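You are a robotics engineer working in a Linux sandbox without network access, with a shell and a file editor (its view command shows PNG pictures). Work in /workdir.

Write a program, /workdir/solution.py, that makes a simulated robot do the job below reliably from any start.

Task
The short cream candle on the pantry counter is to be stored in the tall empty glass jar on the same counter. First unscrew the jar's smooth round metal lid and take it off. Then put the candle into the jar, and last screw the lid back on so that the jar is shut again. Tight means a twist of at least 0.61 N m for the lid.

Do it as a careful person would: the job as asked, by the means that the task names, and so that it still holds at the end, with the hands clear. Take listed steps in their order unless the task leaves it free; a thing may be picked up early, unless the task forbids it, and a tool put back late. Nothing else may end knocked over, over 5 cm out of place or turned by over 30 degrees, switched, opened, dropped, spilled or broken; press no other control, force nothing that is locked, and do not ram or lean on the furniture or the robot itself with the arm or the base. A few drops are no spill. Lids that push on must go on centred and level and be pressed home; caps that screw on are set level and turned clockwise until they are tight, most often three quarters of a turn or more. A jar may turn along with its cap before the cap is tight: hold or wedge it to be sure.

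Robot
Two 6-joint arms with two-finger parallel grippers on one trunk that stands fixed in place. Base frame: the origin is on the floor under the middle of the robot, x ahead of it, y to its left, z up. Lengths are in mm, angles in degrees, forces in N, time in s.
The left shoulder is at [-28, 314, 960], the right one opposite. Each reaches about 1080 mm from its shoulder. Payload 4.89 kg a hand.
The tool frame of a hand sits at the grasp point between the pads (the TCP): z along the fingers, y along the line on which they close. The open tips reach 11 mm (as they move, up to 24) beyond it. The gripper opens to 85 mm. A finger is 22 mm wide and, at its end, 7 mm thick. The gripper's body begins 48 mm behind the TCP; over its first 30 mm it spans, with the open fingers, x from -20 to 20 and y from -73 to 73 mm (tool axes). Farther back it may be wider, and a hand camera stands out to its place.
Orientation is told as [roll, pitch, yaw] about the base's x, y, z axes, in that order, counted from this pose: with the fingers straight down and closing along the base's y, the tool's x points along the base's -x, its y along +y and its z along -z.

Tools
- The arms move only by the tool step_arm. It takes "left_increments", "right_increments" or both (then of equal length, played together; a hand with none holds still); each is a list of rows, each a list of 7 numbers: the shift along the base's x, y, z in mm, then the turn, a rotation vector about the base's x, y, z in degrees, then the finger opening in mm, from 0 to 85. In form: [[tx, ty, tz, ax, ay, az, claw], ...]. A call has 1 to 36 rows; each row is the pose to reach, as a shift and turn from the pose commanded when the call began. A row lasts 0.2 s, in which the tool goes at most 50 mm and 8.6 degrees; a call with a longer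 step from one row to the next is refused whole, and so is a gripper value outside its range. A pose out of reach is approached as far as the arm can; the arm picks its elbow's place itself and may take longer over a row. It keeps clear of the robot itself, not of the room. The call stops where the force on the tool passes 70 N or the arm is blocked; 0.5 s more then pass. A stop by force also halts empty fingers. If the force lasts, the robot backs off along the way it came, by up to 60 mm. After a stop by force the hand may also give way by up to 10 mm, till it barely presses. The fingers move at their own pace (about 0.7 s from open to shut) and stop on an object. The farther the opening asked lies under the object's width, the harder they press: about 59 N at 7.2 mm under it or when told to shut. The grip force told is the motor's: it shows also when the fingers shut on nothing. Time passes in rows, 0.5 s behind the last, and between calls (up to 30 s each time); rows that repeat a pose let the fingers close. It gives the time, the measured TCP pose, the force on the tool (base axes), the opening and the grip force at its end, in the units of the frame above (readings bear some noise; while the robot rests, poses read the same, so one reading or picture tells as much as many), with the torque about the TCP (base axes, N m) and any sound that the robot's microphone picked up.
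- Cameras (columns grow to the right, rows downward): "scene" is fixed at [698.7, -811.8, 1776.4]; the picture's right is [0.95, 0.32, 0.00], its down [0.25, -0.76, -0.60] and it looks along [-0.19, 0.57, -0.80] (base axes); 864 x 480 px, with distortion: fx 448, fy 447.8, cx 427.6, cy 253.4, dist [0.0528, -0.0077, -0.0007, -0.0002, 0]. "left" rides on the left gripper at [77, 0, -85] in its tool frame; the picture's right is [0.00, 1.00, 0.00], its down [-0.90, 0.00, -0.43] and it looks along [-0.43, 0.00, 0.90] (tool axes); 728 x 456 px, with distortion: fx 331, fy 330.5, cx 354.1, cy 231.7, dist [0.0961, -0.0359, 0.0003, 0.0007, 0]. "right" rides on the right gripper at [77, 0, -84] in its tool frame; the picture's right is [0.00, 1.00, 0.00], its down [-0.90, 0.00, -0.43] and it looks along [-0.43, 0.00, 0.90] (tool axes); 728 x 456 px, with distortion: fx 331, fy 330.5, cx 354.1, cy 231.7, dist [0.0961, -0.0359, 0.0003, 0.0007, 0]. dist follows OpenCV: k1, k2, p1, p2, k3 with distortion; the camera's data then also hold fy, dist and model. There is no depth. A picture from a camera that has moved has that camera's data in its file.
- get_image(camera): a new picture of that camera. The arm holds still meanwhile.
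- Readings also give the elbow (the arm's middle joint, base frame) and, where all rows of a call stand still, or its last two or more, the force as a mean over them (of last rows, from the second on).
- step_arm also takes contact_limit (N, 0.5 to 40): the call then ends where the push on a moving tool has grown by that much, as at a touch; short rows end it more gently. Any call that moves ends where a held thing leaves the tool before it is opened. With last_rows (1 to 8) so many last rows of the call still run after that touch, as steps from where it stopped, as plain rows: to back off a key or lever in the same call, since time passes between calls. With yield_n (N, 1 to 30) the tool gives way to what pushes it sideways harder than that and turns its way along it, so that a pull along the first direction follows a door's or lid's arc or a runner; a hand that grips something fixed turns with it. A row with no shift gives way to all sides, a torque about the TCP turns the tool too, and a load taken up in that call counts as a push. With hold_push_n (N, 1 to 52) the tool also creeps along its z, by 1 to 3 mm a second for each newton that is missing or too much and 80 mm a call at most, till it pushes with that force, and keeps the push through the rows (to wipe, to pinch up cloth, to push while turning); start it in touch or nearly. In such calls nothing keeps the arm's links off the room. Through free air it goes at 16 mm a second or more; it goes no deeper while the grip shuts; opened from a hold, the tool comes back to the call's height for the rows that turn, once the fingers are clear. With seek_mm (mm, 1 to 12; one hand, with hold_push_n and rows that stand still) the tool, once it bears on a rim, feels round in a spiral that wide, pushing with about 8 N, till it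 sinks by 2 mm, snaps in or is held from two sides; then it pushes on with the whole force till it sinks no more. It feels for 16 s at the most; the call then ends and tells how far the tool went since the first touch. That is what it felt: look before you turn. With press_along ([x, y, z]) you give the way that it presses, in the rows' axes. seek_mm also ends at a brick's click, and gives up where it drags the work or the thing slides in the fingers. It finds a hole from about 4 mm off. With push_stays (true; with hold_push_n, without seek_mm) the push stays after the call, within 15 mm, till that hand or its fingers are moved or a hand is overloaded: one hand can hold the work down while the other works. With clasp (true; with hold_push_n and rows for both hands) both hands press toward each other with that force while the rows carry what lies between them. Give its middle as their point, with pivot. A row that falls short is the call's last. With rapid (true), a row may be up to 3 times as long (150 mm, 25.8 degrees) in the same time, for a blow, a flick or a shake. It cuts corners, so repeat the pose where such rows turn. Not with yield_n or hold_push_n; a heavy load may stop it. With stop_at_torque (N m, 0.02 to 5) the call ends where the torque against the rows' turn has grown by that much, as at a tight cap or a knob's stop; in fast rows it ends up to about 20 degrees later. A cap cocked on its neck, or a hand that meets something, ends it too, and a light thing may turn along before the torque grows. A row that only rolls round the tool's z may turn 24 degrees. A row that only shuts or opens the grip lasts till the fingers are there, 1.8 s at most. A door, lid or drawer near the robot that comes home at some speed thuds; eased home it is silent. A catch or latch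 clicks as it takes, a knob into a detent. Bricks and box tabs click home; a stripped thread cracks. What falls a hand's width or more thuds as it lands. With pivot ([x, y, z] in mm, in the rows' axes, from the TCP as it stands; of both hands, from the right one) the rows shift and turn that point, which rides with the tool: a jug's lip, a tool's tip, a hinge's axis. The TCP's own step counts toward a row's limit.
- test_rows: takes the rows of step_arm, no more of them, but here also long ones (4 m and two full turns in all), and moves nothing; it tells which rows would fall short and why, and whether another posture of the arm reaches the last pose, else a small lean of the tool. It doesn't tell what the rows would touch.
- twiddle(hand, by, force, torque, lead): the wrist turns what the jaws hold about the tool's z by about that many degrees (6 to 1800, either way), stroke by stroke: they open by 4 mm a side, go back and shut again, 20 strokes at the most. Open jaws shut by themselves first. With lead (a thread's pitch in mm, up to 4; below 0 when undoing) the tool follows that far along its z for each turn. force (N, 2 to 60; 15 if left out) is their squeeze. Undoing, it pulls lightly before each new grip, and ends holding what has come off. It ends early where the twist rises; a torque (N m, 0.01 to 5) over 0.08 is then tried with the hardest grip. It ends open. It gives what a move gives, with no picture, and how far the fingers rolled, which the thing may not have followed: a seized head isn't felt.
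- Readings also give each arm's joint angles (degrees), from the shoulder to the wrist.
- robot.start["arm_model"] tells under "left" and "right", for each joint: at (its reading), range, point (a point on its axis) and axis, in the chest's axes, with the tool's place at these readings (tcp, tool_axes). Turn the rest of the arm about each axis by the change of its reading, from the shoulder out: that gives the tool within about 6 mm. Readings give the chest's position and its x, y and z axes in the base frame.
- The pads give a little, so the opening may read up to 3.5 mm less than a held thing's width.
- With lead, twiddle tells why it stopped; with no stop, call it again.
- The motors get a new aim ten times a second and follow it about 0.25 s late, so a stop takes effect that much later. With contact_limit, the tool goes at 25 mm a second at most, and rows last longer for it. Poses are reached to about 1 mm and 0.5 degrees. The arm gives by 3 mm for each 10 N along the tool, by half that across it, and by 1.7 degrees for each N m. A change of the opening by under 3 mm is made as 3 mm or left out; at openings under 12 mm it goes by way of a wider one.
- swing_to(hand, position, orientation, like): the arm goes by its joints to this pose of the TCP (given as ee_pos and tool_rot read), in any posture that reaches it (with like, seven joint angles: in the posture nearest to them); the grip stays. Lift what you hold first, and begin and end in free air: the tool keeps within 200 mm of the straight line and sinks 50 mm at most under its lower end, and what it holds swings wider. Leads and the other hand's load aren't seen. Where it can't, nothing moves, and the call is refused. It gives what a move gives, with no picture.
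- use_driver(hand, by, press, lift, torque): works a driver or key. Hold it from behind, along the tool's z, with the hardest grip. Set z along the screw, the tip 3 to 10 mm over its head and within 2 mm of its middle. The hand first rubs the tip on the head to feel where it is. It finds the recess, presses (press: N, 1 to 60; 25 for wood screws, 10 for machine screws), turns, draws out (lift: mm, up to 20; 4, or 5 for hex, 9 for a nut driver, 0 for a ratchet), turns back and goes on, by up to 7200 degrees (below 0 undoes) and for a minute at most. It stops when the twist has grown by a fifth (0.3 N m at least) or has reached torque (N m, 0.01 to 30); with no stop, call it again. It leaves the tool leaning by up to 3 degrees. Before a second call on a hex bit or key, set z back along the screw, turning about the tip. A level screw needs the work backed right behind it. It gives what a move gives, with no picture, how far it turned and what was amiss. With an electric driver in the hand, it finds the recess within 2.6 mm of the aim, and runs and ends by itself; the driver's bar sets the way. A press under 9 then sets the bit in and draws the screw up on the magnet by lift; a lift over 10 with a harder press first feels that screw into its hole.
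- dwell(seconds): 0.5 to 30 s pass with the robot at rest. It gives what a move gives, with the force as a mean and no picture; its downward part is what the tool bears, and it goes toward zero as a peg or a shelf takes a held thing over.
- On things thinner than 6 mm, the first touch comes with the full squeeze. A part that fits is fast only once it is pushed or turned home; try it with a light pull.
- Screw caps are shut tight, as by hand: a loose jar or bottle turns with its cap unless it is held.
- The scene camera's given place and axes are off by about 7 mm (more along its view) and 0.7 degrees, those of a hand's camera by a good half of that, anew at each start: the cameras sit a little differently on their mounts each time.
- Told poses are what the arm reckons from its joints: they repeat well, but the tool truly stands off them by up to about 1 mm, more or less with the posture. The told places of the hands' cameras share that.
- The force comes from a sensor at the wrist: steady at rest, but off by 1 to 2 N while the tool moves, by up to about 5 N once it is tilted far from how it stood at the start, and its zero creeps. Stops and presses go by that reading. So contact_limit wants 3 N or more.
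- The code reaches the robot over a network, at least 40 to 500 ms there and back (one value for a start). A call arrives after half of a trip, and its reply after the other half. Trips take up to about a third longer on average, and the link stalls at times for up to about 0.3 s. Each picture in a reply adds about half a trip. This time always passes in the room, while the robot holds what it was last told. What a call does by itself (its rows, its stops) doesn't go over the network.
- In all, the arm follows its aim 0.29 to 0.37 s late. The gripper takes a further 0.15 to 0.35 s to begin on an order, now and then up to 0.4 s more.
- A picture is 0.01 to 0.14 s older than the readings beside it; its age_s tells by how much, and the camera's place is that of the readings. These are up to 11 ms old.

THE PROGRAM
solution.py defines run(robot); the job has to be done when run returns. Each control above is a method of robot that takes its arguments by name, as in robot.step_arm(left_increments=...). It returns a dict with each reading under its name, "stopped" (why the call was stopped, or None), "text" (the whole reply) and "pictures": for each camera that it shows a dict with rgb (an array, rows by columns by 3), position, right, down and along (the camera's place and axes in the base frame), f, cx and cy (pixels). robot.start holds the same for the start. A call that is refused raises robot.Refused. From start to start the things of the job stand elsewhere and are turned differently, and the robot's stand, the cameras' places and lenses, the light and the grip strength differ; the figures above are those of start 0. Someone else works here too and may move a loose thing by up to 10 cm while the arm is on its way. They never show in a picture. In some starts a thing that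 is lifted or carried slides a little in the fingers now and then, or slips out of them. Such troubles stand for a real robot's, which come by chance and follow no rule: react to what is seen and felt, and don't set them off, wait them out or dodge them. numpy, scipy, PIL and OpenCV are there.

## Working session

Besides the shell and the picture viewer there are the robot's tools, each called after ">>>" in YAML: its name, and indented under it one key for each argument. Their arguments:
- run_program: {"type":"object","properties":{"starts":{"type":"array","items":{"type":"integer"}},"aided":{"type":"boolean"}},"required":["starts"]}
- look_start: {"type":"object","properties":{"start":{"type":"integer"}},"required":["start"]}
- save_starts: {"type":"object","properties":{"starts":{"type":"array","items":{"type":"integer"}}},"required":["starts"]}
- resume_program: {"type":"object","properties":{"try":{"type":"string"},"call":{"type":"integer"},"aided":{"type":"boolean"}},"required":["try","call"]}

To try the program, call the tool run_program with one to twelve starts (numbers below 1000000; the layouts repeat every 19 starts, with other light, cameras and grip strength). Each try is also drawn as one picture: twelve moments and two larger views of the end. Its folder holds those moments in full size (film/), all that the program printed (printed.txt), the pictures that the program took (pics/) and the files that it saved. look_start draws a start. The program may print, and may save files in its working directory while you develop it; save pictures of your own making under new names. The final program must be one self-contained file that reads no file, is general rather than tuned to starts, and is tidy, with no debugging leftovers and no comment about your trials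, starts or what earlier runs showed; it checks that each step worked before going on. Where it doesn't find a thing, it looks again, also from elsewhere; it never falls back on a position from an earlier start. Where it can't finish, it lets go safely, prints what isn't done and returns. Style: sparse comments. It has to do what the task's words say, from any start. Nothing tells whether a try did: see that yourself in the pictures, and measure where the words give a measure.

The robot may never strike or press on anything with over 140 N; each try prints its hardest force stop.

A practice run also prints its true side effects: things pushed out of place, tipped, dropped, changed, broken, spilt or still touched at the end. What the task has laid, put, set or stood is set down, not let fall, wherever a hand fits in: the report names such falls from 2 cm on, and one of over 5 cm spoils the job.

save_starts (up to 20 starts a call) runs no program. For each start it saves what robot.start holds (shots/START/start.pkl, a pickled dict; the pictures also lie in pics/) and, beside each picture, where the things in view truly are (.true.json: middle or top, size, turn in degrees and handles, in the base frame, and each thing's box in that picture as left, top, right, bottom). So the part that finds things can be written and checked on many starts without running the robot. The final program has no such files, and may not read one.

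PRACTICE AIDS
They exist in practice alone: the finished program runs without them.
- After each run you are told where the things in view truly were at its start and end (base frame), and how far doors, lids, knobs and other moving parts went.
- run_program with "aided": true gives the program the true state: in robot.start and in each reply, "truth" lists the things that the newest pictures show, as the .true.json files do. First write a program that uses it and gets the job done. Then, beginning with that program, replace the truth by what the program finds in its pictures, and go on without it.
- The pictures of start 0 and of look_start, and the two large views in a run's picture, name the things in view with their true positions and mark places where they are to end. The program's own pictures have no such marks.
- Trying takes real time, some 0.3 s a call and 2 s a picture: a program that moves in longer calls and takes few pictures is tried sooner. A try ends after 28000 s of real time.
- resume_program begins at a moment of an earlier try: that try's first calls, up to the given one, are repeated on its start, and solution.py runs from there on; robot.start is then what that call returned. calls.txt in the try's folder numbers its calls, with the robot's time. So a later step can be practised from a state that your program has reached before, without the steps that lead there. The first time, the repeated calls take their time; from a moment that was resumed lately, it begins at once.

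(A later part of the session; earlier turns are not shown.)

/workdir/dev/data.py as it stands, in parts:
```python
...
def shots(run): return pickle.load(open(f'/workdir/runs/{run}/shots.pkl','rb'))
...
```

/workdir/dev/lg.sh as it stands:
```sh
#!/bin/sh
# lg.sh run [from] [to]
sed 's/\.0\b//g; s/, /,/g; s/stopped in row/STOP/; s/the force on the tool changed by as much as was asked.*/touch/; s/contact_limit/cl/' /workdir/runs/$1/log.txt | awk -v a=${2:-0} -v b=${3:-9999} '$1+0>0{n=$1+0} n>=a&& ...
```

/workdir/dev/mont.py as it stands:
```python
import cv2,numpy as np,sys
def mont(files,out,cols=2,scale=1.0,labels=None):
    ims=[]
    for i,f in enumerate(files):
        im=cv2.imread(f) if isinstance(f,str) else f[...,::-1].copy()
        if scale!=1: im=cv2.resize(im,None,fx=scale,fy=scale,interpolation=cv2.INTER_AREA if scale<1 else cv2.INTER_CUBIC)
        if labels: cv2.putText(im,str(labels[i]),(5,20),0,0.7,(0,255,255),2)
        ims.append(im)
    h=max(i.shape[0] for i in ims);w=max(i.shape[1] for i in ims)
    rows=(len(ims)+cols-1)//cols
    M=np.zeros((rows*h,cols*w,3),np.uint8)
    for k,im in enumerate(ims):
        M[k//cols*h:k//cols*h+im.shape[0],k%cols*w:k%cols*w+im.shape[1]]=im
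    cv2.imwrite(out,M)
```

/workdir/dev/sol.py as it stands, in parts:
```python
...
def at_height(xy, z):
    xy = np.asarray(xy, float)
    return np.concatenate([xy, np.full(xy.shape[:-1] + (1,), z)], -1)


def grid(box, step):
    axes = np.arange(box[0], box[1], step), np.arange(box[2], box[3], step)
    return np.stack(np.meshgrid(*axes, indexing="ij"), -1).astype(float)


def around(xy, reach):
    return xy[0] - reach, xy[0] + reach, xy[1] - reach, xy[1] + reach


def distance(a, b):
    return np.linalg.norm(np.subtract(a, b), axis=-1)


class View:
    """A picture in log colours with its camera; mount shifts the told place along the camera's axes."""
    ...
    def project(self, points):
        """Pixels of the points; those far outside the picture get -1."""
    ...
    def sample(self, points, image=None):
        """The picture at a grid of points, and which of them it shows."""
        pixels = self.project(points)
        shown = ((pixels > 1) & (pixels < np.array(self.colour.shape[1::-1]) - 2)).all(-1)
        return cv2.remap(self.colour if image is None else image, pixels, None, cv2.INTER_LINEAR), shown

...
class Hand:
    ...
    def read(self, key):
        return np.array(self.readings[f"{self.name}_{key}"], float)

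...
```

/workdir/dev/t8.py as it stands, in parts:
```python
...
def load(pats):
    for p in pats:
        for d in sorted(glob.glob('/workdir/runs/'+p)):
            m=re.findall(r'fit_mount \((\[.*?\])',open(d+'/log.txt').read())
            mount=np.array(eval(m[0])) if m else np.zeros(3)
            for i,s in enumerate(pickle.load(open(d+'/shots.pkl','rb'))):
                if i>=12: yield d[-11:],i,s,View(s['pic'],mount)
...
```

```bash
cd /workdir/dev && ./lg.sh 023_start48 14 140 150 | sed 's/ F \[[^]]*\]//; s/Mz [-0-9.]* //' | grep -v "spot_candle"
```

```text
14 PIC 4  j[668,-147,962]/-171/0 l[716,-388,882]/50/180 c[694,-266,894]/135/90
15 R take>sightings  t310 [667.6,-146.2,1140.1] [0,0,84.9] w 85.1 0.1  
16 R take>sightings  t314 [640.7,-520,1230] [-0.2,-0.3,0.2] w 85.1 0.1  
17 R take>sightings  t315 [639.7,-520.6,1229.9] [0.3,0.3,-0.2] w 85.1 0.1  
18 PIC 5 take>sightings j[668,-147,962]/-171/0 l[716,-388,882]/50/180 c[694,-266,894]/135/90
     = see ([693,-266],True,224)
     = plan_grip ([668,-146],44,0)
19 R take>reach_for  t319 [693.2,-265.2,1140] [-0.2,0.1,44.2] w 85.1 0.1  
20 R take>reach_for  t320 [692.8,-266.5,1084.9] [0.3,-0.2,44.1] w 85.1 0.1  
21 R take>reach_for {'cl': 8} t321 [692.8,-266.4,1085.1] [0.2,-0.2,44.1] w 85.1 0.1  
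22 PIC 6 take>reach_for j[668,-147,962]/-171/0 l[716,-388,882]/50/180 c[694,-266,894]/135/90
     = see ([690,-269],True,224)
23 R take>reach_for {'cl': 8} t328 [690.6,-268.2,940.9] [0.2,-0.2,44.1] w 85.1 0.1  
24 PIC 7 take>reach_for j[668,-147,962]/-171/0 l[716,-388,882]/50/180 c[694,-266,894]/135/90
     = see ([692,-267],True,224)
25 R take>reach_for  t330 [691.4,-266.9,941.1] [-0.1,0.1,44.1] w 85.1 0  
26 R take>reach_for {'cl': 5} t333 [691.6,-267.1,902.6] [-0.1,0.1,44.1] w 85.1 0.1  
27 R take>reach_for  t336 [691.6,-267,902.7] [-0.1,0.1,44.1] w 37.3 59.4  
     = parking_place ([706,-276],45)
28 R take>park  t338 [691.3,-267.2,1084.3] [-0.1,0.1,44.1] w 37.3 59.3  
29 R take>park  t339 [706.8,-276.7,1085.4] [0.3,-0.3,44.6] w 37.3 60  
30 R take>park  t341 [707.2,-276.8,971.8] [-0.1,0.2,44.6] w 37.3 60.1  
31 R take>park {'cl': 4} t345 [706.4,-277,914] [0,0.2,44.6] w 37.3 60  
32 R take>park {'cl': 4} t348 [706.5,-276.9,902.6] [0,0.1,44.6] w 37.3 59.5 STOP 11 (right hand): touch
33 R take>park  t350 [706.5,-276.9,902.5] [0,0.1,44.6] w 85.1 0  
34 R take>park  t352 [706.5,-277.1,943] [0,0.1,44.6] w 85.1 0  
35 R take>turn_over  t353 [706.5,-277.1,984.3] [0,0.1,44.6] w 85.1 0.1  
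36 R take>turn_over  t355 [701.5,-281.6,984.6] [-0.7,-45,45.3] w 85.1 0.1  
37 R take>turn_over {'cl': 5} t360 [701.2,-281.7,904.1] [-0.7,-45,45.3] w 85.1 0  
38 R take>turn_over  t363 [701.1,-281.6,904.2] [-0.5,-45.1,45.2] w 37.5 60.8  
39 R take>turn_over  t365 [701.1,-281.9,975] [0.4,-45.1,45] w 37.5 60.8  
40 R take>turn_over  t368 [700.7,-281.5,974.7] [-0.4,-0.2,-44.6] w 37.5 60.5  
41 R take>turn_over  t372 [701.1,-282.4,975.4] [0,45.3,-135.3] w 37.5 61  
42 R take>turn_over {'cl': 4} t377 [701.6,-282.4,910.5] [0.1,45.2,-135.2] w 37.5 60.7 STOP 25 (right hand): touch
43 R take>turn_over  t379 [701.5,-282.4,910.5] [0.1,45.2,-135.2] w 85.1 0  
44 R take>turn_over  t382 [671.4,-311.7,953.1] [0.1,45.2,-135.2] w 85.1 0.1  
45 R take>turn_over  t383 [670.8,-312,1024.7] [0.1,45.2,-135.2] w 85.1 0  
46 R take>turn_over  t388 [671.1,-311.8,1024.7] [0,-0.3,0.1] w 85.1 0.1  
47 R store_candle>take  t389 [670.9,-311.9,1024.7] [0,-0.3,0.1] w 85.1 0  
48 R take>sightings  t391 [671.1,-312,1085.5] [0,0.1,0.1] w 85.1 0  
49 R take>sightings  t392 [671,-312,1139.5] [0,0.1,0.1] w 85.1 0  
50 R take>sightings  t394 [706.9,-276.5,1139.9] [0,0.1,0.1] w 85.1 0  
51 R take>sightings  t395 [706.4,-276.6,1085.1] [0,-0.3,-0.4] w 85.1 0.1  
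52 PIC 8 take>sightings j[668,-147,962]/-171/0 l[716,-388,882]/50/180 c[709,-275,901]/-51/0
     = see ([706.5,-275.5],False,None)
     = plan_grip ([668,-146],-5,0)
53 R take>reach_for  t396 [706.4,-275.7,1085.2] [0,0.2,-4.6] w 85.1 0.1  
54 R take>reach_for {'cl': 8} t397 [706.4,-275.7,1085.2] [0,0.2,-4.6] w 85.1 0  
55 PIC 9 take>reach_for j[668,-147,962]/-171/0 l[716,-388,882]/50/180 c[709,-275,901]/-51/0
     = see ([706.5,-275.5],False,None)
56 R take>reach_for {'cl': 8} t404 [706.5,-275,954.8] [0,0.2,-4.6] w 85.1 0.1  
57 PIC 10 take>reach_for j[668,-147,962]/-171/0 l[716,-388,882]/50/180 c[709,-275,901]/-51/0
     = see ([708.5,-275.5],False,None)
58 R take>reach_for  t405 [708.8,-275.7,954.9] [0,0.2,-4.6] w 85.1 0.1  
59 R take>reach_for {'cl': 5} t408 [708.8,-275.9,930.8] [0,0.2,-4.6] w 85.1 0.1  
60 R take>reach_for  t410 [708.8,-275.9,930.6] [0,0.1,-4.6] w 37.5 60.6  
61 R store_candle  t412 [708.4,-276,1084.7] [0,0.1,-4.6] w 37.5 60.4  
62 R store_candle  t414 [708.4,-276.1,1140.6] [0,-0.1,-4.6] w 37.5 60.9  
63 R store_candle  t416 [667.9,-146.1,1140] [0,-0.1,-4.6] w 37.5 61  
64 R store_candle  t417 [667.9,-146.3,1139.9] [0,-0.1,-4.6] w 37.5 61.1  
65 R store_candle {'cl': 4} t422 [667.3,-146.1,1073.4] [0,-0.1,-4.6] w 37.5 60.8  
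66 R store_candle  t424 [667.3,-146.1,1073.4] [0,-0.1,-4.6] w 52 0  
67 R store_candle  t425 [666.5,-146.1,1110.1] [0,-0.1,-4.6] w 52 0  
68 R store_candle  t427 [667.5,-146.1,1110] [0,-0.1,-4.6] w 85.1 0.1  
69 R store_candle>candle_in_jar  t428 [667.2,-146.2,1140.4] [0,-0.2,-4.6] w 85.1 0  
70 R store_candle>candle_in_jar  t432 [667.9,-206.6,1139.6] [0.1,0.4,-85.1] w 85.1 0  
71 R store_candle>candle_in_jar  t433 [667,-206.4,1110.1] [0,-0.1,-85.1] w 85.1 0.1  
72 PIC 11 store_candle>candle_in_jar j[668,-147,962]/-171/0 l[716,-388,882]/50/180 c[668,-146,905]/-46/0
     = spot_mouth [667,-144.5]
73 R take>sightings  t434 [666.7,-206.5,1139.8] [0.1,-0.1,-85.1] w 85.1 0  
74 R take>sightings  t437 [640.3,-519.8,1230.2] [-0.3,-0.1,-0.3] w 85.1 0  
75 R take>sightings  t438 [640.3,-520.1,1230.2] [0.2,0,0.3] w 85.1 0  
76 PIC 12 take>sightings j[668,-147,962]/-171/0 l[716,-388,882]/50/180 c[667,-146,905]/-46/0
     = spot_lid None
     = see ([714.5,-387.5],True,None)
     = plan_grip ([668,-146],45,0)
77 R take>reach_for  t441 [714.1,-387.3,1139.9] [-0.1,0.4,45] w 85.1 0.1  
78 R take>reach_for  t442 [714.6,-387.7,1084.7] [-0.1,-0.3,44.9] w 85.1 0.1  
79 R take>reach_for {'cl': 8} t443 [714.5,-387.6,1084.8] [-0.1,-0.3,44.9] w 85.1 0  
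80 PIC 13 take>reach_for j[668,-147,962]/-171/0 l[716,-388,882]/50/180 c[667,-146,905]/-46/0
     = spot_lid ([715.4,-387.1,883.1],'lean 6.5 score 53')
     = see ([715,-388.5],True,None)
81 R take>reach_for {'cl': 8} t451 [714.8,-388.6,917.6] [-0.1,-0.3,44.9] w 85.1 0.1  
82 PIC 14 take>reach_for j[668,-147,962]/-171/0 l[716,-388,882]/50/180 c[667,-146,905]/-46/0
     = spot_lid None
     = see ([715.5,-386.5],True,None)
83 R take>reach_for  t453 [715.7,-386.4,917.6] [0.3,0.1,44.9] w 85.1 0.1  
84 R take>reach_for {'cl': 5} t455 [715.8,-386.3,894.4] [0.3,0,44.9] w 85.1 0.1  
85 R take>reach_for  t457 [715.7,-386.2,894.7] [0.3,0,44.9] w 66.7 59.1  
     = parking_place ([696,-286],45)
86 R take>park  t460 [715.8,-386.4,1084.5] [-0.2,0.3,44.9] w 66.7 58.5  
87 R take>park  t461 [715.6,-386.5,1139.7] [0.1,-0.1,44.9] w 66.7 59.5  
88 R take>park  t463 [696.5,-286.2,1140.1] [0.1,-0.1,44.9] w 66.7 59.2  
89 R take>park  t464 [696.8,-286.5,1085] [-0.5,0,44.9] w 66.7 59  
90 PIC 15 take>park j[668,-147,962]/-171/0 l[696,-288,1072]/50/179 c[667,-146,905]/-46/0
     = see None
91 R take>park  t467 [696.9,-286.7,964.5] [0.2,0,44.9] w 66.7 59.3  
92 R take>park {'cl': 4} t470 [696.7,-286.6,906.7] [0.3,0.1,44.9] w 66.7 59.3  
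93 R take>park {'cl': 4} t473 [697,-286.6,894.6] [0.3,0.1,44.9] w 66.7 59.9 STOP 12 (right hand): touch
94 R take>park  t475 [697,-286.6,894.6] [0.3,0.1,44.9] w 85.1 0  
95 R take>park  t477 [696.5,-286.5,934.6] [-0.1,-0.3,44.9] w 85.1 0.1  
96 R take>turn_over  t478 [696.6,-286.6,985] [0.2,0,44.9] w 85.1 0  
97 R take>turn_over  t480 [690.8,-292.6,985.1] [-0.6,-44.9,45.7] w 85.1 0  
98 R take>turn_over {'cl': 5} t486 [691.2,-292.2,896.2] [-0.5,-44.9,45.6] w 85.1 0  
99 R take>turn_over  t488 [691.1,-292.3,896.2] [-0.6,-44.9,45.7] w 66.5 59.2  
100 R take>turn_over  t490 [691.1,-292.3,975.3] [0.4,-44.9,45] w 66.5 58.9  
101 R take>turn_over  t494 [691,-292.4,975.4] [-0.1,-0.1,-44.8] w 66.5 59.3  
102 R take>turn_over  t497 [691,-291.5,975.3] [1.2,75.2,-134.1] w 66.5 59.6  
103 R take>turn_over {'cl': 4} t502 [690.7,-292.4,922.1] [1.3,75.1,-133.9] w 66.5 59.4  
104 R take>turn_over  t504 [690.7,-292.4,922.1] [1.3,75.1,-133.9] w 85.1 0  
105 R take>turn_over  t506 [649.8,-333,937.6] [1.4,75.1,-133.9] w 85.1 0.1  
106 R take>turn_over  t508 [649.4,-333,1024.7] [-0.2,74.8,-134.2] w 85.1 0  
107 R take>turn_over  t513 [649.7,-333.3,1024.8] [-0.1,0.1,-0.1] w 85.1 0  
108 R shut_jar>take  t514 [649.7,-333.2,1024.8] [-0.1,0.1,-0.2] w 85.1 0.2  
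109 R take>sightings  t516 [649.5,-333,1084.6] [-0.1,0.1,-0.2] w 85.1 0.1  
110 R take>sightings  t517 [649.6,-333.1,1140.3] [-0.1,0.1,-0.2] w 85.1 0.1  
111 R take>sightings  t518 [696.7,-286,1139.5] [-0.1,0.2,-0.2] w 85.1 0  
112 R take>sightings  t520 [696.3,-287,1085.1] [0,-0.3,0.3] w 85.1 0.1  
113 PIC 16 take>sightings j[668,-147,962]/-171/0 l[675,-301,882]/0/0 c[667,-146,905]/-46/0
     = spot_lid ([674,-300.3,884.6],'lean 1.6 score 74')
     = see ([674,-300.3],False,None)
     = plan_grip ([668,-146],0,0)
114 R take>reach_for  t521 [674.3,-300.4,1085.2] [0,0,-0.1] w 85.1 0  
115 R take>reach_for {'cl': 8} t522 [674.3,-300.4,1085.1] [0,0,-0.1] w 85.1 0  
116 PIC 17 take>reach_for j[667,-147,962]/-171/0 l[675,-301,882]/0/0 c[667,-146,905]/-46/0
     = spot_lid ([674.5,-300.2,883.9],'lean 1.1 score 69')
     = see ([674.5,-300.2],False,None)
117 R take>reach_for {'cl': 8} t530 [674.4,-300.3,916.8] [0,0,-0.1] w 85.1 0.1  
118 PIC 18 take>reach_for j[668,-147,962]/-171/0 l[675,-301,882]/0/0 c[667,-146,905]/-46/0
     = spot_lid ([674.4,-300.4,888.6],'lean 1 score 79')
     = see ([674.4,-300.4],False,None)
119 R take>reach_for  t532 [674.3,-300.3,916.9] [0,0,-0.1] w 85.1 0  
120 R take>reach_for {'cl': 5} t534 [674.2,-300.2,894.5] [0,0,-0.1] w 85.1 0.1  
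121 R take>reach_for  t536 [674.1,-300.2,894.7] [0.1,0,-0.1] w 66.5 59.7  
122 R shut_jar>seat_lid  t538 [674.2,-300.2,1084.8] [0,0,-0.1] w 66.5 58.7  
123 R shut_jar>seat_lid  t540 [674,-300,1139.9] [0,0,-0.1] w 66.5 59.2  
124 R shut_jar>seat_lid  t543 [667.5,-146.6,1140.2] [0.2,-0.3,84.9] w 66.5 59  
125 R shut_jar>seat_lid  t544 [667.7,-146.5,1092.3] [-0.4,0.5,85.3] w 66.5 59.7  
126 PIC 19 seat_lid>held_lid j[668,-147,962]/-171/0 l[668,-147,1080]/86/1 c[667,-146,905]/-46/0
     = spot_lid ([667.7,-146.1,1086],'lean 0.7 score 70')
127 R shut_jar>seat_lid  t546 [667.9,-146.8,1075] [0.2,0,84.8] w 66.5 59.8  
128 R seat_lid>settle  t547 [666.8,-146.6,1075.2] [0.2,0,84.8] w 66.5 58.7  
129 R seat_lid>settle  t548 [667.7,-147.7,1075] [0.2,0,84.8] w 66.5 59.1  
130 R seat_lid>settle  t549 [667.7,-146.5,1074.9] [0.2,0,84.8] w 66.5 60.1  
131 R shut_jar>seat_lid {'cl': 3} t553 [667.7,-147.3,1061.3] [0.1,0.1,84.8] w 66.5 59.2 STOP 16 (right hand): touch
132 PIC 20 seat_lid>held_lid j[668,-147,962]/-171/0 l[668,-147,1049]/85/0 c[668,-147,905]/-46/0
     = spot_lid ([667.5,-146.3,1055],'lean 0.7 score 75')
133 R shut_jar>seat_lid  t555 [667.4,-146.3,1061.1] [0.2,-0.2,84.8] w 85.1 0.1  
134 R shut_jar>check_neck  t556 [667.2,-146.3,1085.3] [0.2,-0.2,84.8] w 85.1 0.1  
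135 R shut_jar>check_neck  t558 [667.6,-146.2,1087.9] [-0.4,0.3,84.8] w 85.1 0  
136 PIC 21 shut_jar>check_neck j[667,-147,962]/-171/0 l[667,-147,1049]/85/0 c[667,-146,905]/-46/0
     = spot_lid ([666.9,-146.8,1056.5],'lean 2.4 score 77')
137 R screw_down>grip_lid_on_jar  t559 [667.6,-147.6,1088.1] [0.2,-0.2,85.3] w 85.1 0.1  
138 R screw_down>grip_lid_on_jar {'cl': 8} t561 [666.3,-146.3,1060.8] [0.2,-0.2,85.3] w 85.1 0  
139 R screw_down>grip_lid_on_jar  t563 [666.9,-146.7,1061.7] [0,-0.2,85.3] w 66.5 60  
140 R shut_jar>screw_down {'hold_push_n': 5,'stop_at_torque': 0.2} t574 [666.9,-147,1059.6] [0.1,-0.2,-84.8] w 66.5 59.7  
```

>>> resume_program:
  try: "019_start45"
  call: 66
  aided: true

```text
start 45: the program ran to its end; ended at 338 s after 100 calls; force stops 0; side effects: none; picture: runs/024_start45/film.png
truly, at the start (base frame, mm): empty jar middle [695.0, -251.0, 962.0], turned -154.0 degrees; candle middle [810.0, -265.0, 901.0], turned -175.0 degrees; lid middle [695.0, -251.0, 1045.0], turned -154.0 degrees
truly, at the end (base frame, mm): empty jar middle [695.0, -251.0, 962.0], turned -153.0 degrees; candle middle [694.0, -251.0, 905.0], turned -174.0 degrees; baking cupboard latch middle [595.0, -18.0, 733.0], turned to -0.0 degrees (shut 0.0, open 90.0); microwave start button middle [777.0, 76.0, 949.0], slid to -0.0 (shut 0.0, open 3.0); slotted wooden block middle [837.0, -90.0, 975.0], turned -94.0 degrees; microwave timer dial middle [769.0, 94.0, 1012.0], turned to 0.0 degrees (shut 0.0, open 180.0); lid middle [733.0, -372.0, 882.0], turned 146.0 degrees; microwave stop button middle [777.0, 113.0, 949.0], slid to -0.0 (shut 0.0, open 3.0); bread roll middle [760.0, -545.0, 902.0]; roll pan middle [760.0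, -600.0, 885.0], turned -90.0 degrees; bread roll middle [760.0, -655.0, 902.0]
truly, parts that move: microwave door turns from 0 (shut) to 95 (open) degrees: 0 at the start, 0 to 0 on the way, 0 at the end; microwave timer dial turns from 0 (shut) to 180 (open) degrees: 0 at the start, 0 to 0 on the way, 0 at the end; microwave stop button slides from 0 (shut) to 3 (open) mm: -0 at the start, -0 to -0 on the way, -0 at the end; microwave start button slides from 0 (shut) to 3 (open) mm: -0 at the start, -0 to -0 on the way, -0 at the end; baking cupboard latch turns from 0 (shut) to 90 (open) degrees: -0 at the start, -0 to -0 on the way, -0 at the end; dehydrator door turns from 0 (shut) to 110 (open) degrees: 0 at the start, 0 to 0 on the way, 0 at the end
(695, -251) [ 694.8 -251.3] -35
TROUBLE the lid wasn't found
```

>>> resume_program:
  try: "019_start54"
  call: 95
  aided: true

```text
start 54: the program ran to its end; ended at 375 s after 102 calls; force stops 0; side effects: none; picture: runs/025_start54/film.png
truly, at the start (base frame, mm): empty jar middle [662.0, -71.0, 962.0], turned -92.0 degrees; candle middle [708.0, -473.0, 901.0], turned 140.0 degrees; lid middle [662.0, -71.0, 1045.0], turned -92.0 degrees
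truly, at the end (base frame, mm): empty jar middle [662.0, -71.0, 962.0], turned -92.0 degrees; candle middle [668.0, -63.0, 905.0], turned 129.0 degrees; lid middle [662.0, -71.0, 1046.0], turned 75.0 degrees; microwave timer dial middle [769.0, 44.0, 1012.0], turned to 0.0 degrees (shut 0.0, open 180.0); baking cupboard latch middle [595.0, -68.0, 733.0], turned to -0.0 degrees (shut 0.0, open 90.0); microwave stop button middle [776.0, 63.0, 949.0], slid to -0.0 (shut 0.0, open 3.0); microwave start button middle [776.0, 26.0, 949.0], slid to -0.0 (shut 0.0, open 3.0); microwave door middle [788.0, 255.0, 987.0], turned to 0.0 degrees (shut 0.0, open 95.0); bread roll middle [760.0, -595.0, 902.0]; slotted wooden block middle [837.0, -140.0, 975.0], turned -94.0 degrees
truly, parts that move: microwave door turns from 0 (shut) to 95 (open) degrees: 0 at the start, 0 to 0 on the way, 0 at the end; microwave timer dial turns from 0 (shut) to 180 (open) degrees: 0 at the start, 0 to 0 on the way, 0 at the end; microwave stop button slides from 0 (shut) to 3 (open) mm: -0 at the start, -0 to -0 on the way, -0 at the end; microwave start button slides from 0 (shut) to 3 (open) mm: -0 at the start, -0 to -0 on the way, -0 at the end; baking cupboard latch turns from 0 (shut) to 90 (open) degrees: -0 at the start, -0 to -0 on the way, -0 at the end
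(663, -71) [662.7 -70.9] -35
The lid was turned by 264 degrees to a twist of 0.94 N m.
```

>>> resume_program:
  try: "021_start58"
  call: 158
  aided: true

```text
start 58: the program ran to its end; ended at 670 s after 162 calls; force stops 0; side effects: none; picture: runs/026_start58/film.png
truly, at the start (base frame, mm): empty jar middle [700.0, -172.0, 962.0], turned 168.0 degrees; candle middle [843.0, -287.0, 901.0], turned 154.0 degrees
truly, at the end (base frame, mm): empty jar middle [700.0, -172.0, 962.0], turned 168.0 degrees; candle middle [700.0, -171.0, 905.0], turned 62.0 degrees; lid middle [700.0, -172.0, 1046.0], turned -33.0 degrees; baking cupboard latch middle [645.0, -18.0, 733.0], turned to -0.0 degrees (shut 0.0, open 90.0); microwave start button middle [827.0, 76.0, 949.0], slid to -0.0 (shut 0.0, open 3.0); microwave timer dial middle [819.0, 94.0, 1012.0], turned to 0.0 degrees (shut 0.0, open 180.0); microwave stop button middle [827.0, 113.0, 949.0], slid to -0.0 (shut 0.0, open 3.0); slotted wooden block middle [887.0, -90.0, 975.0], turned -94.0 degrees; bread roll middle [810.0, -545.0, 902.0]
truly, parts that move: microwave timer dial turns from 0 (shut) to 180 (open) degrees: 0 at the start, 0 to 0 on the way, 0 at the end; microwave stop button slides from 0 (shut) to 3 (open) mm: -0 at the start, -0 to -0 on the way, -0 at the end; microwave door turns from 0 (shut) to 95 (open) degrees: 0 at the start, 0 to 0 on the way, 0 at the end; microwave start button slides from 0 (shut) to 3 (open) mm: -0 at the start, -0 to -0 on the way, -0 at the end; baking cupboard latch turns from 0 (shut) to 90 (open) degrees: -0 at the start, -0 to -0 on the way, -0 at the end
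(700, -172) [ 699.9 -171.9] -35
The lid was turned by 263 degrees to a twist of 0.91 N m.
```

```bash
cd /workdir/dev && ./lg.sh 024_start45 14 140 170 | sed 's/ F \[[^]]*\]//; s/Mz [-0-9.]* //' | grep -v "spot_candle" | grep -v "take>sightings  t"
```

```text
14 R   t163 [695.6,-251.1,1079.7] [-0.4,0.1,-0.4] w 84.8 0.2  
15 PIC 3  j[695,-251,962]/-154/0 l[733,-372,882]/146/0 c[765,-240,901]/-176/0
16 R   t167 [694.6,-251.3,1080.3] [0.2,-0.2,85.2] w 84.8 0.1  
17 PIC 4  j[695,-251,962]/-154/0 l[733,-372,882]/146/0 c[765,-240,901]/-176/0
21 PIC 5 take>sightings j[695,-251,962]/-154/0 l[733,-372,882]/146/0 c[765,-240,901]/-176/0
     = see ([763,-245],False,None)
     = plan_grip ([695,-131],15,0)
22 L reach_for>shift_jar  t175 [694.7,-251.2,977.4] [-124.4,89.7,20.6] w 81.2 62.8  
23 L reach_for>shift_jar {'cl': 8} t182 [695.1,-131.3,978.6] [-126.8,89.7,18.2] w 81.2 63  
24 L reach_for>shift_jar  t183 [694.9,-131.3,975.2] [-127.8,89.7,17.2] w 81.2 63  
25 R take>reach_for  t187 [744.4,-244.6,1139.2] [0.1,0.3,15] w 84.8 0  
26 R take>reach_for  t188 [745.2,-245.6,1085.3] [-0.3,-0.2,14.9] w 84.8 0.1  
27 R take>reach_for {'cl': 8} t190 [763,-244.7,1084.5] [-0.3,-0.2,14.9] w 84.8 0.1  
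28 PIC 6 take>reach_for j[695,-132,962]/-154/0 l[733,-372,882]/146/0 c[765,-240,901]/-176/0
     = see ([764,-242],False,None)
29 R take>reach_for {'cl': 8} t197 [763.8,-241.5,955.2] [-0.3,-0.2,15] w 84.8 0  
30 PIC 7 take>reach_for j[695,-132,962]/-154/0 l[733,-372,882]/146/0 c[765,-240,901]/-176/0
     = see ([766,-241],False,None)
31 R take>reach_for  t199 [766,-241.9,955.4] [0.2,-0.1,14.9] w 84.8 0  
32 R take>reach_for {'cl': 5} t201 [767,-241.7,931.3] [0.2,-0.1,14.9] w 84.8 0  
33 R take>reach_for  t204 [766.1,-241.5,931.5] [0.2,-0.1,15] w 37.6 63.3  
34 R store_candle  t206 [766.7,-241.4,1084.3] [0.2,0.2,15] w 37.6 62.7  
35 R store_candle  t208 [744.4,-241.8,1084.6] [-0.3,0.2,14.9] w 37.6 63.1  
36 R store_candle  t209 [744.3,-241.6,1140.7] [0.3,-0.2,14.9] w 37.6 63  
37 R store_candle  t211 [695.3,-131.5,1140.6] [0.1,-0.3,14.9] w 37.6 63.3  
38 R store_candle  t213 [695.4,-131.2,1138.9] [0,0.3,14.9] w 37.6 63.3  
39 R store_candle {'cl': 4} t218 [695.4,-131.2,1073.4] [0,0.3,14.9] w 37.6 62.9  
40 R store_candle  t220 [695.4,-131.1,1073.5] [-0.5,0.2,14.9] w 52.1 0  ['heard: thud']
41 R store_candle  t222 [695.1,-131.4,1109.8] [0,0.3,14.9] w 52.1 0  
42 R store_candle  t224 [695.1,-131.3,1110.6] [0.1,-0.2,14.9] w 85.1 0.2  
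43 R store_candle>candle_in_jar  t225 [695.2,-131.2,1139.6] [0,0.3,14.9] w 85.1 0.1  
44 R store_candle>candle_in_jar  t229 [695.1,-191.7,1140.3] [-0.1,0.1,-84.8] w 85.1 0  
45 R store_candle>candle_in_jar  t230 [694.7,-191,1109.4] [0.1,-0.2,-85.2] w 85.1 0  
46 PIC 8 store_candle>candle_in_jar j[695,-132,962]/-154/0 l[733,-372,882]/146/0 c[694,-132,905]/-174/0
     = spot_mouth [695,-129]
50 PIC 9 take>sightings j[695,-132,962]/-154/0 l[733,-372,882]/146/0 c[694,-132,905]/-174/0
     = spot_lid ([734,-372.6,884],'lean 1.2 score 69')
     = see ([734,-372.6],False,None)
     = plan_grip ([695,-132],-85,0)
51 R take>reach_for  t241 [734.4,-371.4,1140.4] [-0.4,-0.2,-85.2] w 85.1 0.1  
52 R take>reach_for  t243 [734.1,-373.2,1084.8] [0.1,0,-85.2] w 85.1 0  
53 R take>reach_for {'cl': 8} t244 [733.7,-372.3,1085.1] [0.1,0,-85.2] w 85.1 0.1  
54 PIC 10 take>reach_for j[695,-132,962]/-154/0 l[733,-372,882]/146/0 c[694,-132,905]/-174/0
     = spot_lid ([732.4,-370,888.7],'lean 12.5 score 48')
     = see None
56 PIC 11 take>sightings j[695,-132,962]/-154/0 l[733,-372,882]/146/0 c[694,-132,905]/-174/0
     = spot_lid ([733.2,-373,887.5],'lean 1.7 score 80')
     = see ([733.2,-373],False,None)
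     = plan_grip ([695,-132],-85,0)
57 R take>reach_for  t252 [732.5,-373.5,1085.5] [0.1,0,-85.3] w 85.1 0  
58 R take>reach_for {'cl': 8} t253 [733.4,-373.3,1085.4] [0.1,0,-85.2] w 85.1 0  
59 PIC 12 take>reach_for j[695,-132,962]/-154/0 l[733,-372,882]/146/0 c[694,-132,905]/-174/0
     = spot_lid ([732.5,-371.2,885.1],'lean 13.5 score 50')
     = see None
61 PIC 13 take>sightings j[695,-132,962]/-154/0 l[733,-372,882]/146/0 c[694,-132,905]/-174/0
     = spot_lid ([733.4,-372.8,886.4],'lean 2.4 score 78')
     = see ([733.4,-372.8],False,None)
63 PIC 14 take>sightings j[695,-132,962]/-154/0 l[733,-372,882]/146/0 c[694,-132,905]/-174/0
     = spot_lid ([734.2,-372.1,887],'lean 1.5 score 75')
     = see ([734.2,-372.1],False,None)
65 PIC 15 take>sightings j[695,-132,962]/-154/0 l[733,-372,882]/146/0 c[694,-132,905]/-174/0
     = spot_lid ([732.7,-371.3,885],'lean 12 score 48')
     = see None
69 PIC 16 take>sightings j[695,-132,962]/-154/0 l[733,-372,882]/146/0 c[694,-132,905]/-174/0
     = spot_lid ([734.7,-372.2,882.8],'lean 1 score 62')
     = see ([732.5,-374],True,None)
72 PIC 17 take>sightings j[695,-132,962]/-154/0 l[733,-372,882]/146/0 c[694,-132,905]/-174/0
     = spot_lid ([735.6,-375.8,880.2],'lean 2 score 69')
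     = see ([735.6,-375.8],False,None)
75 PIC 18 take>sightings j[695,-132,962]/-154/0 l[733,-372,882]/146/0 c[694,-132,905]/-174/0
     = spot_lid ([734.2,-378.3,884.2],'lean 0.3 score 67')
     = see ([734.2,-378.3],False,None)
78 PIC 19 take>sightings j[695,-132,962]/-154/0 l[733,-372,882]/146/0 c[694,-132,905]/-174/0
     = spot_lid None
     = see None
80 PIC 20 take>sightings j[695,-132,962]/-154/0 l[733,-372,882]/146/0 c[694,-132,905]/-174/0
     = spot_lid ([730.5,-368.1,891.8],'lean 0.6 score 53')
     = see None
83 PIC 21 take>sightings j[695,-132,962]/-153/0 l[733,-372,882]/146/0 c[694,-132,905]/-174/0
     = spot_lid ([734.6,-371.1,883.5],'lean 1 score 54')
     = see ([734,-375.5],True,None)
86 PIC 22 take>sightings j[695,-132,962]/-154/0 l[733,-372,882]/146/0 c[694,-132,905]/-174/0
     = spot_lid ([734.4,-372.9,885.1],'lean 1.4 score 70')
     = see ([734.4,-372.9],False,None)
89 PIC 23 take>sightings j[695,-132,962]/-154/0 l[733,-372,882]/146/0 c[694,-132,905]/-174/0
     = spot_lid ([733.8,-374.9,886.9],'lean 0.4 score 72')
     = see ([733.8,-374.9],False,None)
91 PIC 24 take>sightings j[695,-132,962]/-153/0 l[733,-372,882]/146/0 c[694,-132,905]/-174/0
     = spot_lid None
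     = see None
92 R let_go  t316 [689.3,43.2,1189.1] [0.3,-0.4,30.2] w 85.1 0  
93 R let_go  t321 [540,-420.1,1200] [-0.1,-0.2,0] w 85.1 0.1  
94 R let_go  t322 [540.1,-419.9,1200] [-0.1,-0.2,0] w 85.1 0.1  
95 L let_go>shift_jar  t323 [695.1,-131.6,977.7] [-127.5,89.7,17.5] w 81.2 63  
96 L let_go>shift_jar {'cl': 8} t329 [694.5,-251.1,978.9] [-125.5,89.7,19.5] w 81.2 63.2  
97 L let_go>shift_jar  t331 [694.7,-250.9,975.1] [-135.8,89.8,9.2] w 81.2 62.6  
98 L let_go>release_jar  t333 [694.7,-250.9,975] [-135,89.8,10] w 85.1 0.1  
99 L let_go>release_jar  t337 [637.4,-211.1,975.2] [-136.1,89.8,8.9] w 85.1 0  
100 L let_go>release_jar  t338 [514.8,-124.8,974.7] [-134,89.8,11] w 85.1 0.1  
```

```bash
cd /workdir/dev && python - <<'EOF'
import pickle
from mont import mont
S=pickle.load(open('/workdir/runs/024_start45/shots.pkl','rb'))
import cv2
ims=[S[i]['pic']['rgb'] for i in (10,11)]
mont(ims,'m.jpg',2,1.0,[10,11])
EOF
```

```text
(no output)
```

View /workdir/dev/m.jpg

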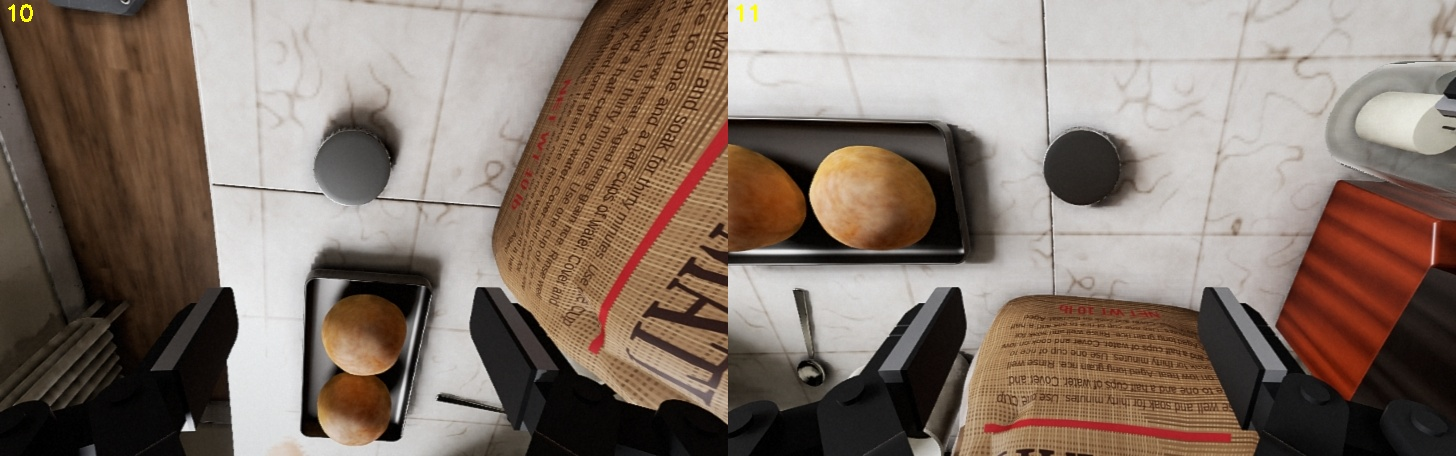

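```bash
cd /workdir/dev && ls ../runs | sed 's/_start/ /' | awk '{a[$1]=a[$1]" "$2} END{for(k in a)print k":"a[k]}' | sort | tail -14; cat > t12.py <<'EOF'
import pickle,glob,re,numpy as np,cv2,sys
from sol import *
import ast
MO={'023':[-1.7,2.6,3.5],'024':[-1.2,1.7,-.7],'025':[-2.5,3.6,.4],'026':[2.3,4.9,-7.6]}
out=[]
for d in sorted(glob.glob('/workdir/runs/0[12]*')):
    try: S=pickle.load(open(d+'/shots.pkl','rb'))
    except Exception: continue
    name=d.split('/')[-1]
    m=re.findall(r'fit_mount \((\[.*?\])',open(d+'/log.txt').read())
    if m: mount=np.array(eval(m[0]))
    elif name[:3] in MO: mount=np.array(MO[name[:3]])
    else: continue
    if name in('021_start50','021_start56','021_start62'): continue
    for i,s in enumerate(S):
        if m and i<12: continue
        t=s['truth'].get('lid')
        if not t or t['centre'][2]>890 or s['cam']!='right': continue
        v=View(s['pic'],mount); c=np.array(t['centre'][:2]); px=v.project(np.array([*c,889.]))
        if not(40<px[0]<690 and 40<px[1]<400): continue
        if px[1]>260 and abs(px[0]-354)>90: continue
        out.append(dict(run=name,i=i,pic=s['pic'],mount=mount,c=c,tilt=t['tilt'],d=distance(v.position,[*c,889]),tag=s['tag']))
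pickle.dump(out,open('lids.pkl','wb'))
print(len(out),sum(o['tilt']>90 for o in out))
EOF
python t12.py; python - <<'EOF'
import pickle,sys
sys.path.insert(0,'/workdir/dev')
from sol import *
from mont import mont
L=pickle.load(open('/workdir/dev/lids.pkl','rb'))
def crop(o):
    v=View(o['pic'],o['mount']); p,_=v.sample(at_height(grid(around(o['c'],48),0.6),889))
    return np.clip(np.exp(p)-20,0,255).astype(np.uint8)
rng=np.random.default_rng(0)
down=[o for o in L if o['tilt']>90 and o['d']<200]; up=[o for o in L if o['tilt']<90 and o['d']<200]
print(len(down),len(up))
sel=[down[i] for i in rng.permutation(len(down))[:18]]+[up[i] for i in rng.permutation(len(up))[:18]]
mont([(255*(crop(o)/255.)**0.6).astype(np.uint8) for o in sel],'/workdir/dev/m.jpg',9,1.0,[o['run'][-2:] for o in sel])
EOF
```

```text
013: 39
014: 38 40 41 42 43 44 45 46 47
015: 43
016: 43
017: 43
018: 48 49 50 51 52 53 54 55 56
019: 45 54 57 58 59 60 61 62 63 64 65 66
020: 50
021: 48 50 51 53 56 58 60 62
022: 45 54 67 7
023: 48
024: 45
025: 54
026: 58Traceback (most recent call last):
  File "/workdir/dev/t12.py", line 10, in <module>
    m=re.findall(r'fit_mount \((\[.*?\])',open(d+'/log.txt').read())
                                          ~~~~^^^^^^^^^^^^^^
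FileNotFoundError: [Errno 2] No such file or directory: '/workdir/runs/010_start0/log.txt'
Traceback (most recent call last):
  File "<stdin>", line 5, in <module>
FileNotFoundError: [Errno 2] No such file or directory: '/workdir/dev/lids.pkl'
```

View /workdir/dev/m.jpg

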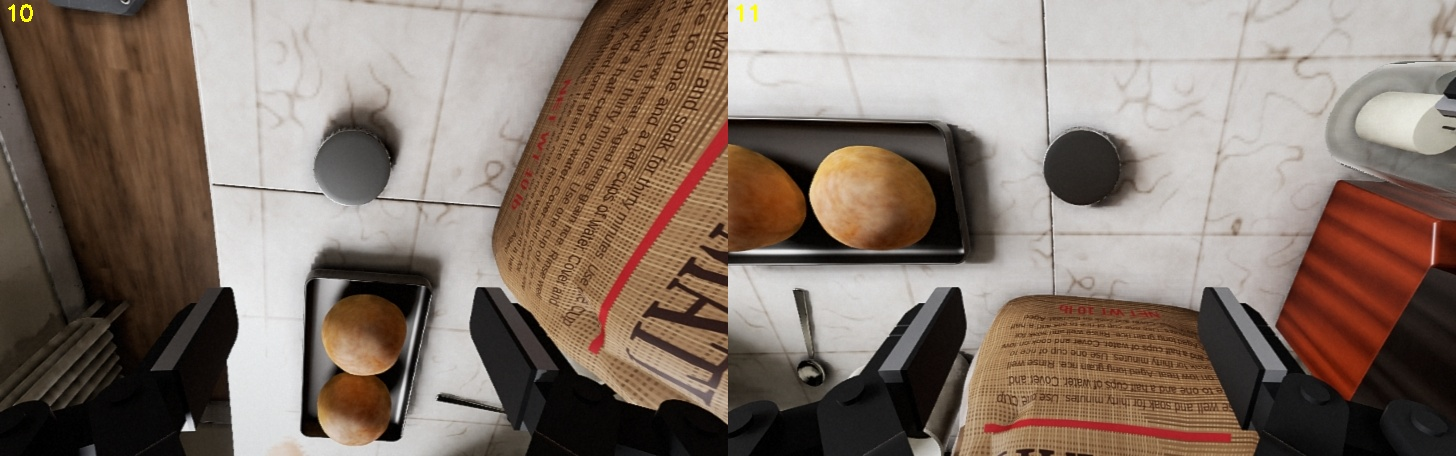

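```bash
cd /workdir/dev && sed -i "s#try: S=pickle.load(open(d+'/shots.pkl','rb'))#try: S=pickle.load(open(d+'/shots.pkl','rb')); open(d+'/log.txt')#" t12.py && python t12.py; cat > t13.py <<'EOF'
import pickle,sys
from sol import *
from mont import mont
L=pickle.load(open('/workdir/dev/lids.pkl','rb'))
def crop(o):
    v=View(o['pic'],o['mount']); p,_=v.sample(at_height(grid(around(o['c'],48),0.6),889))
    return np.clip(np.exp(p)-20,0,255).astype(np.uint8)
rng=np.random.default_rng(0)
down=[o for o in L if o['tilt']>90 and o['d']<200]; up=[o for o in L if o['tilt']<90 and o['d']<200]
print(len(down),len(up))
sel=[down[i] for i in rng.permutation(len(down))[:18]]+[up[i] for i in rng.permutation(len(up))[:18]]
mont([(255*(crop(o)/255.)**0.6).astype(np.uint8) for o in sel],'/workdir/dev/m.jpg',9,1.0,[o['run'][-2:] for o in sel])
EOF
python t13.py
```

```text
Traceback (most recent call last):
  File "/workdir/dev/t12.py", line 19, in <module>
    v=View(s['pic'],mount); c=np.array(t['centre'][:2]); px=v.project(np.array([*c,889.]))
  File "/workdir/dev/sol.py", line 89, in __init__
    self.position = picture["position"] + mount @ self.axes
                                          ~~~~~~^~~~~~~~~~~
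ValueError: matmul: Input operand 1 has a mismatch in its core dimension 0, with gufunc signature (n?,k),(k,m?)->(n?,m?) (size 3 is different from 6)
Traceback (most recent call last):
  File "/workdir/dev/t13.py", line 4, in <module>
    L=pickle.load(open('/workdir/dev/lids.pkl','rb'))
                  ~~~~^^^^^^^^^^^^^^^^^^^^^^^^^^^^^^
FileNotFoundError: [Errno 2] No such file or directory: '/workdir/dev/lids.pkl'
```

View /workdir/dev/m.jpg

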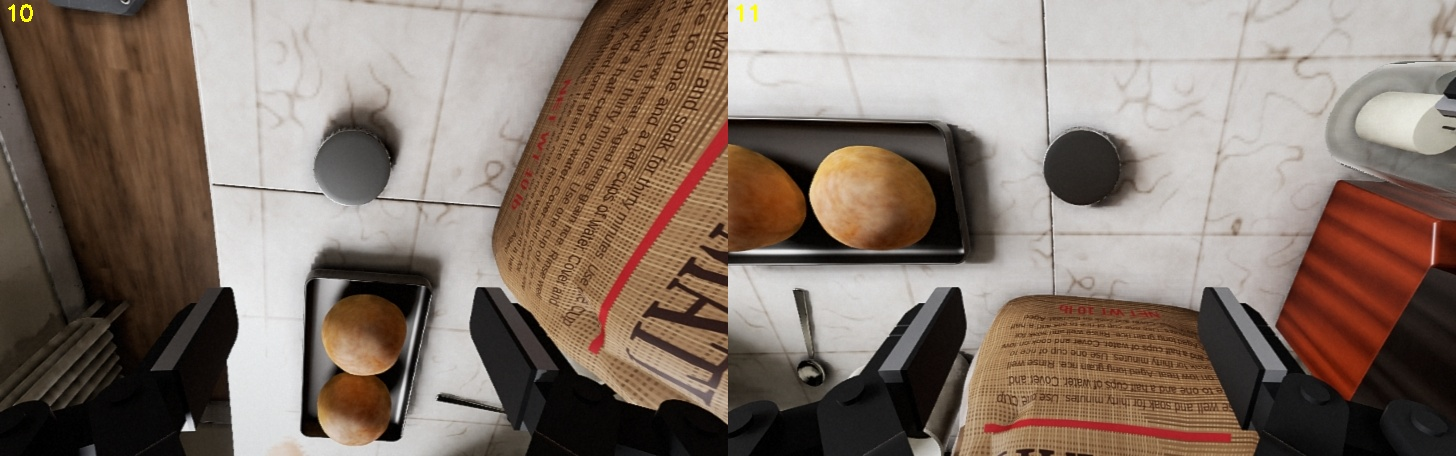

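```bash
cd /workdir/dev && sed -i "s#    if name in('021_start50'#    if len(mount)!=3 or name in('021_start50'#" t12.py && python t12.py && python t13.py
```

```text
306 116
25 38
```

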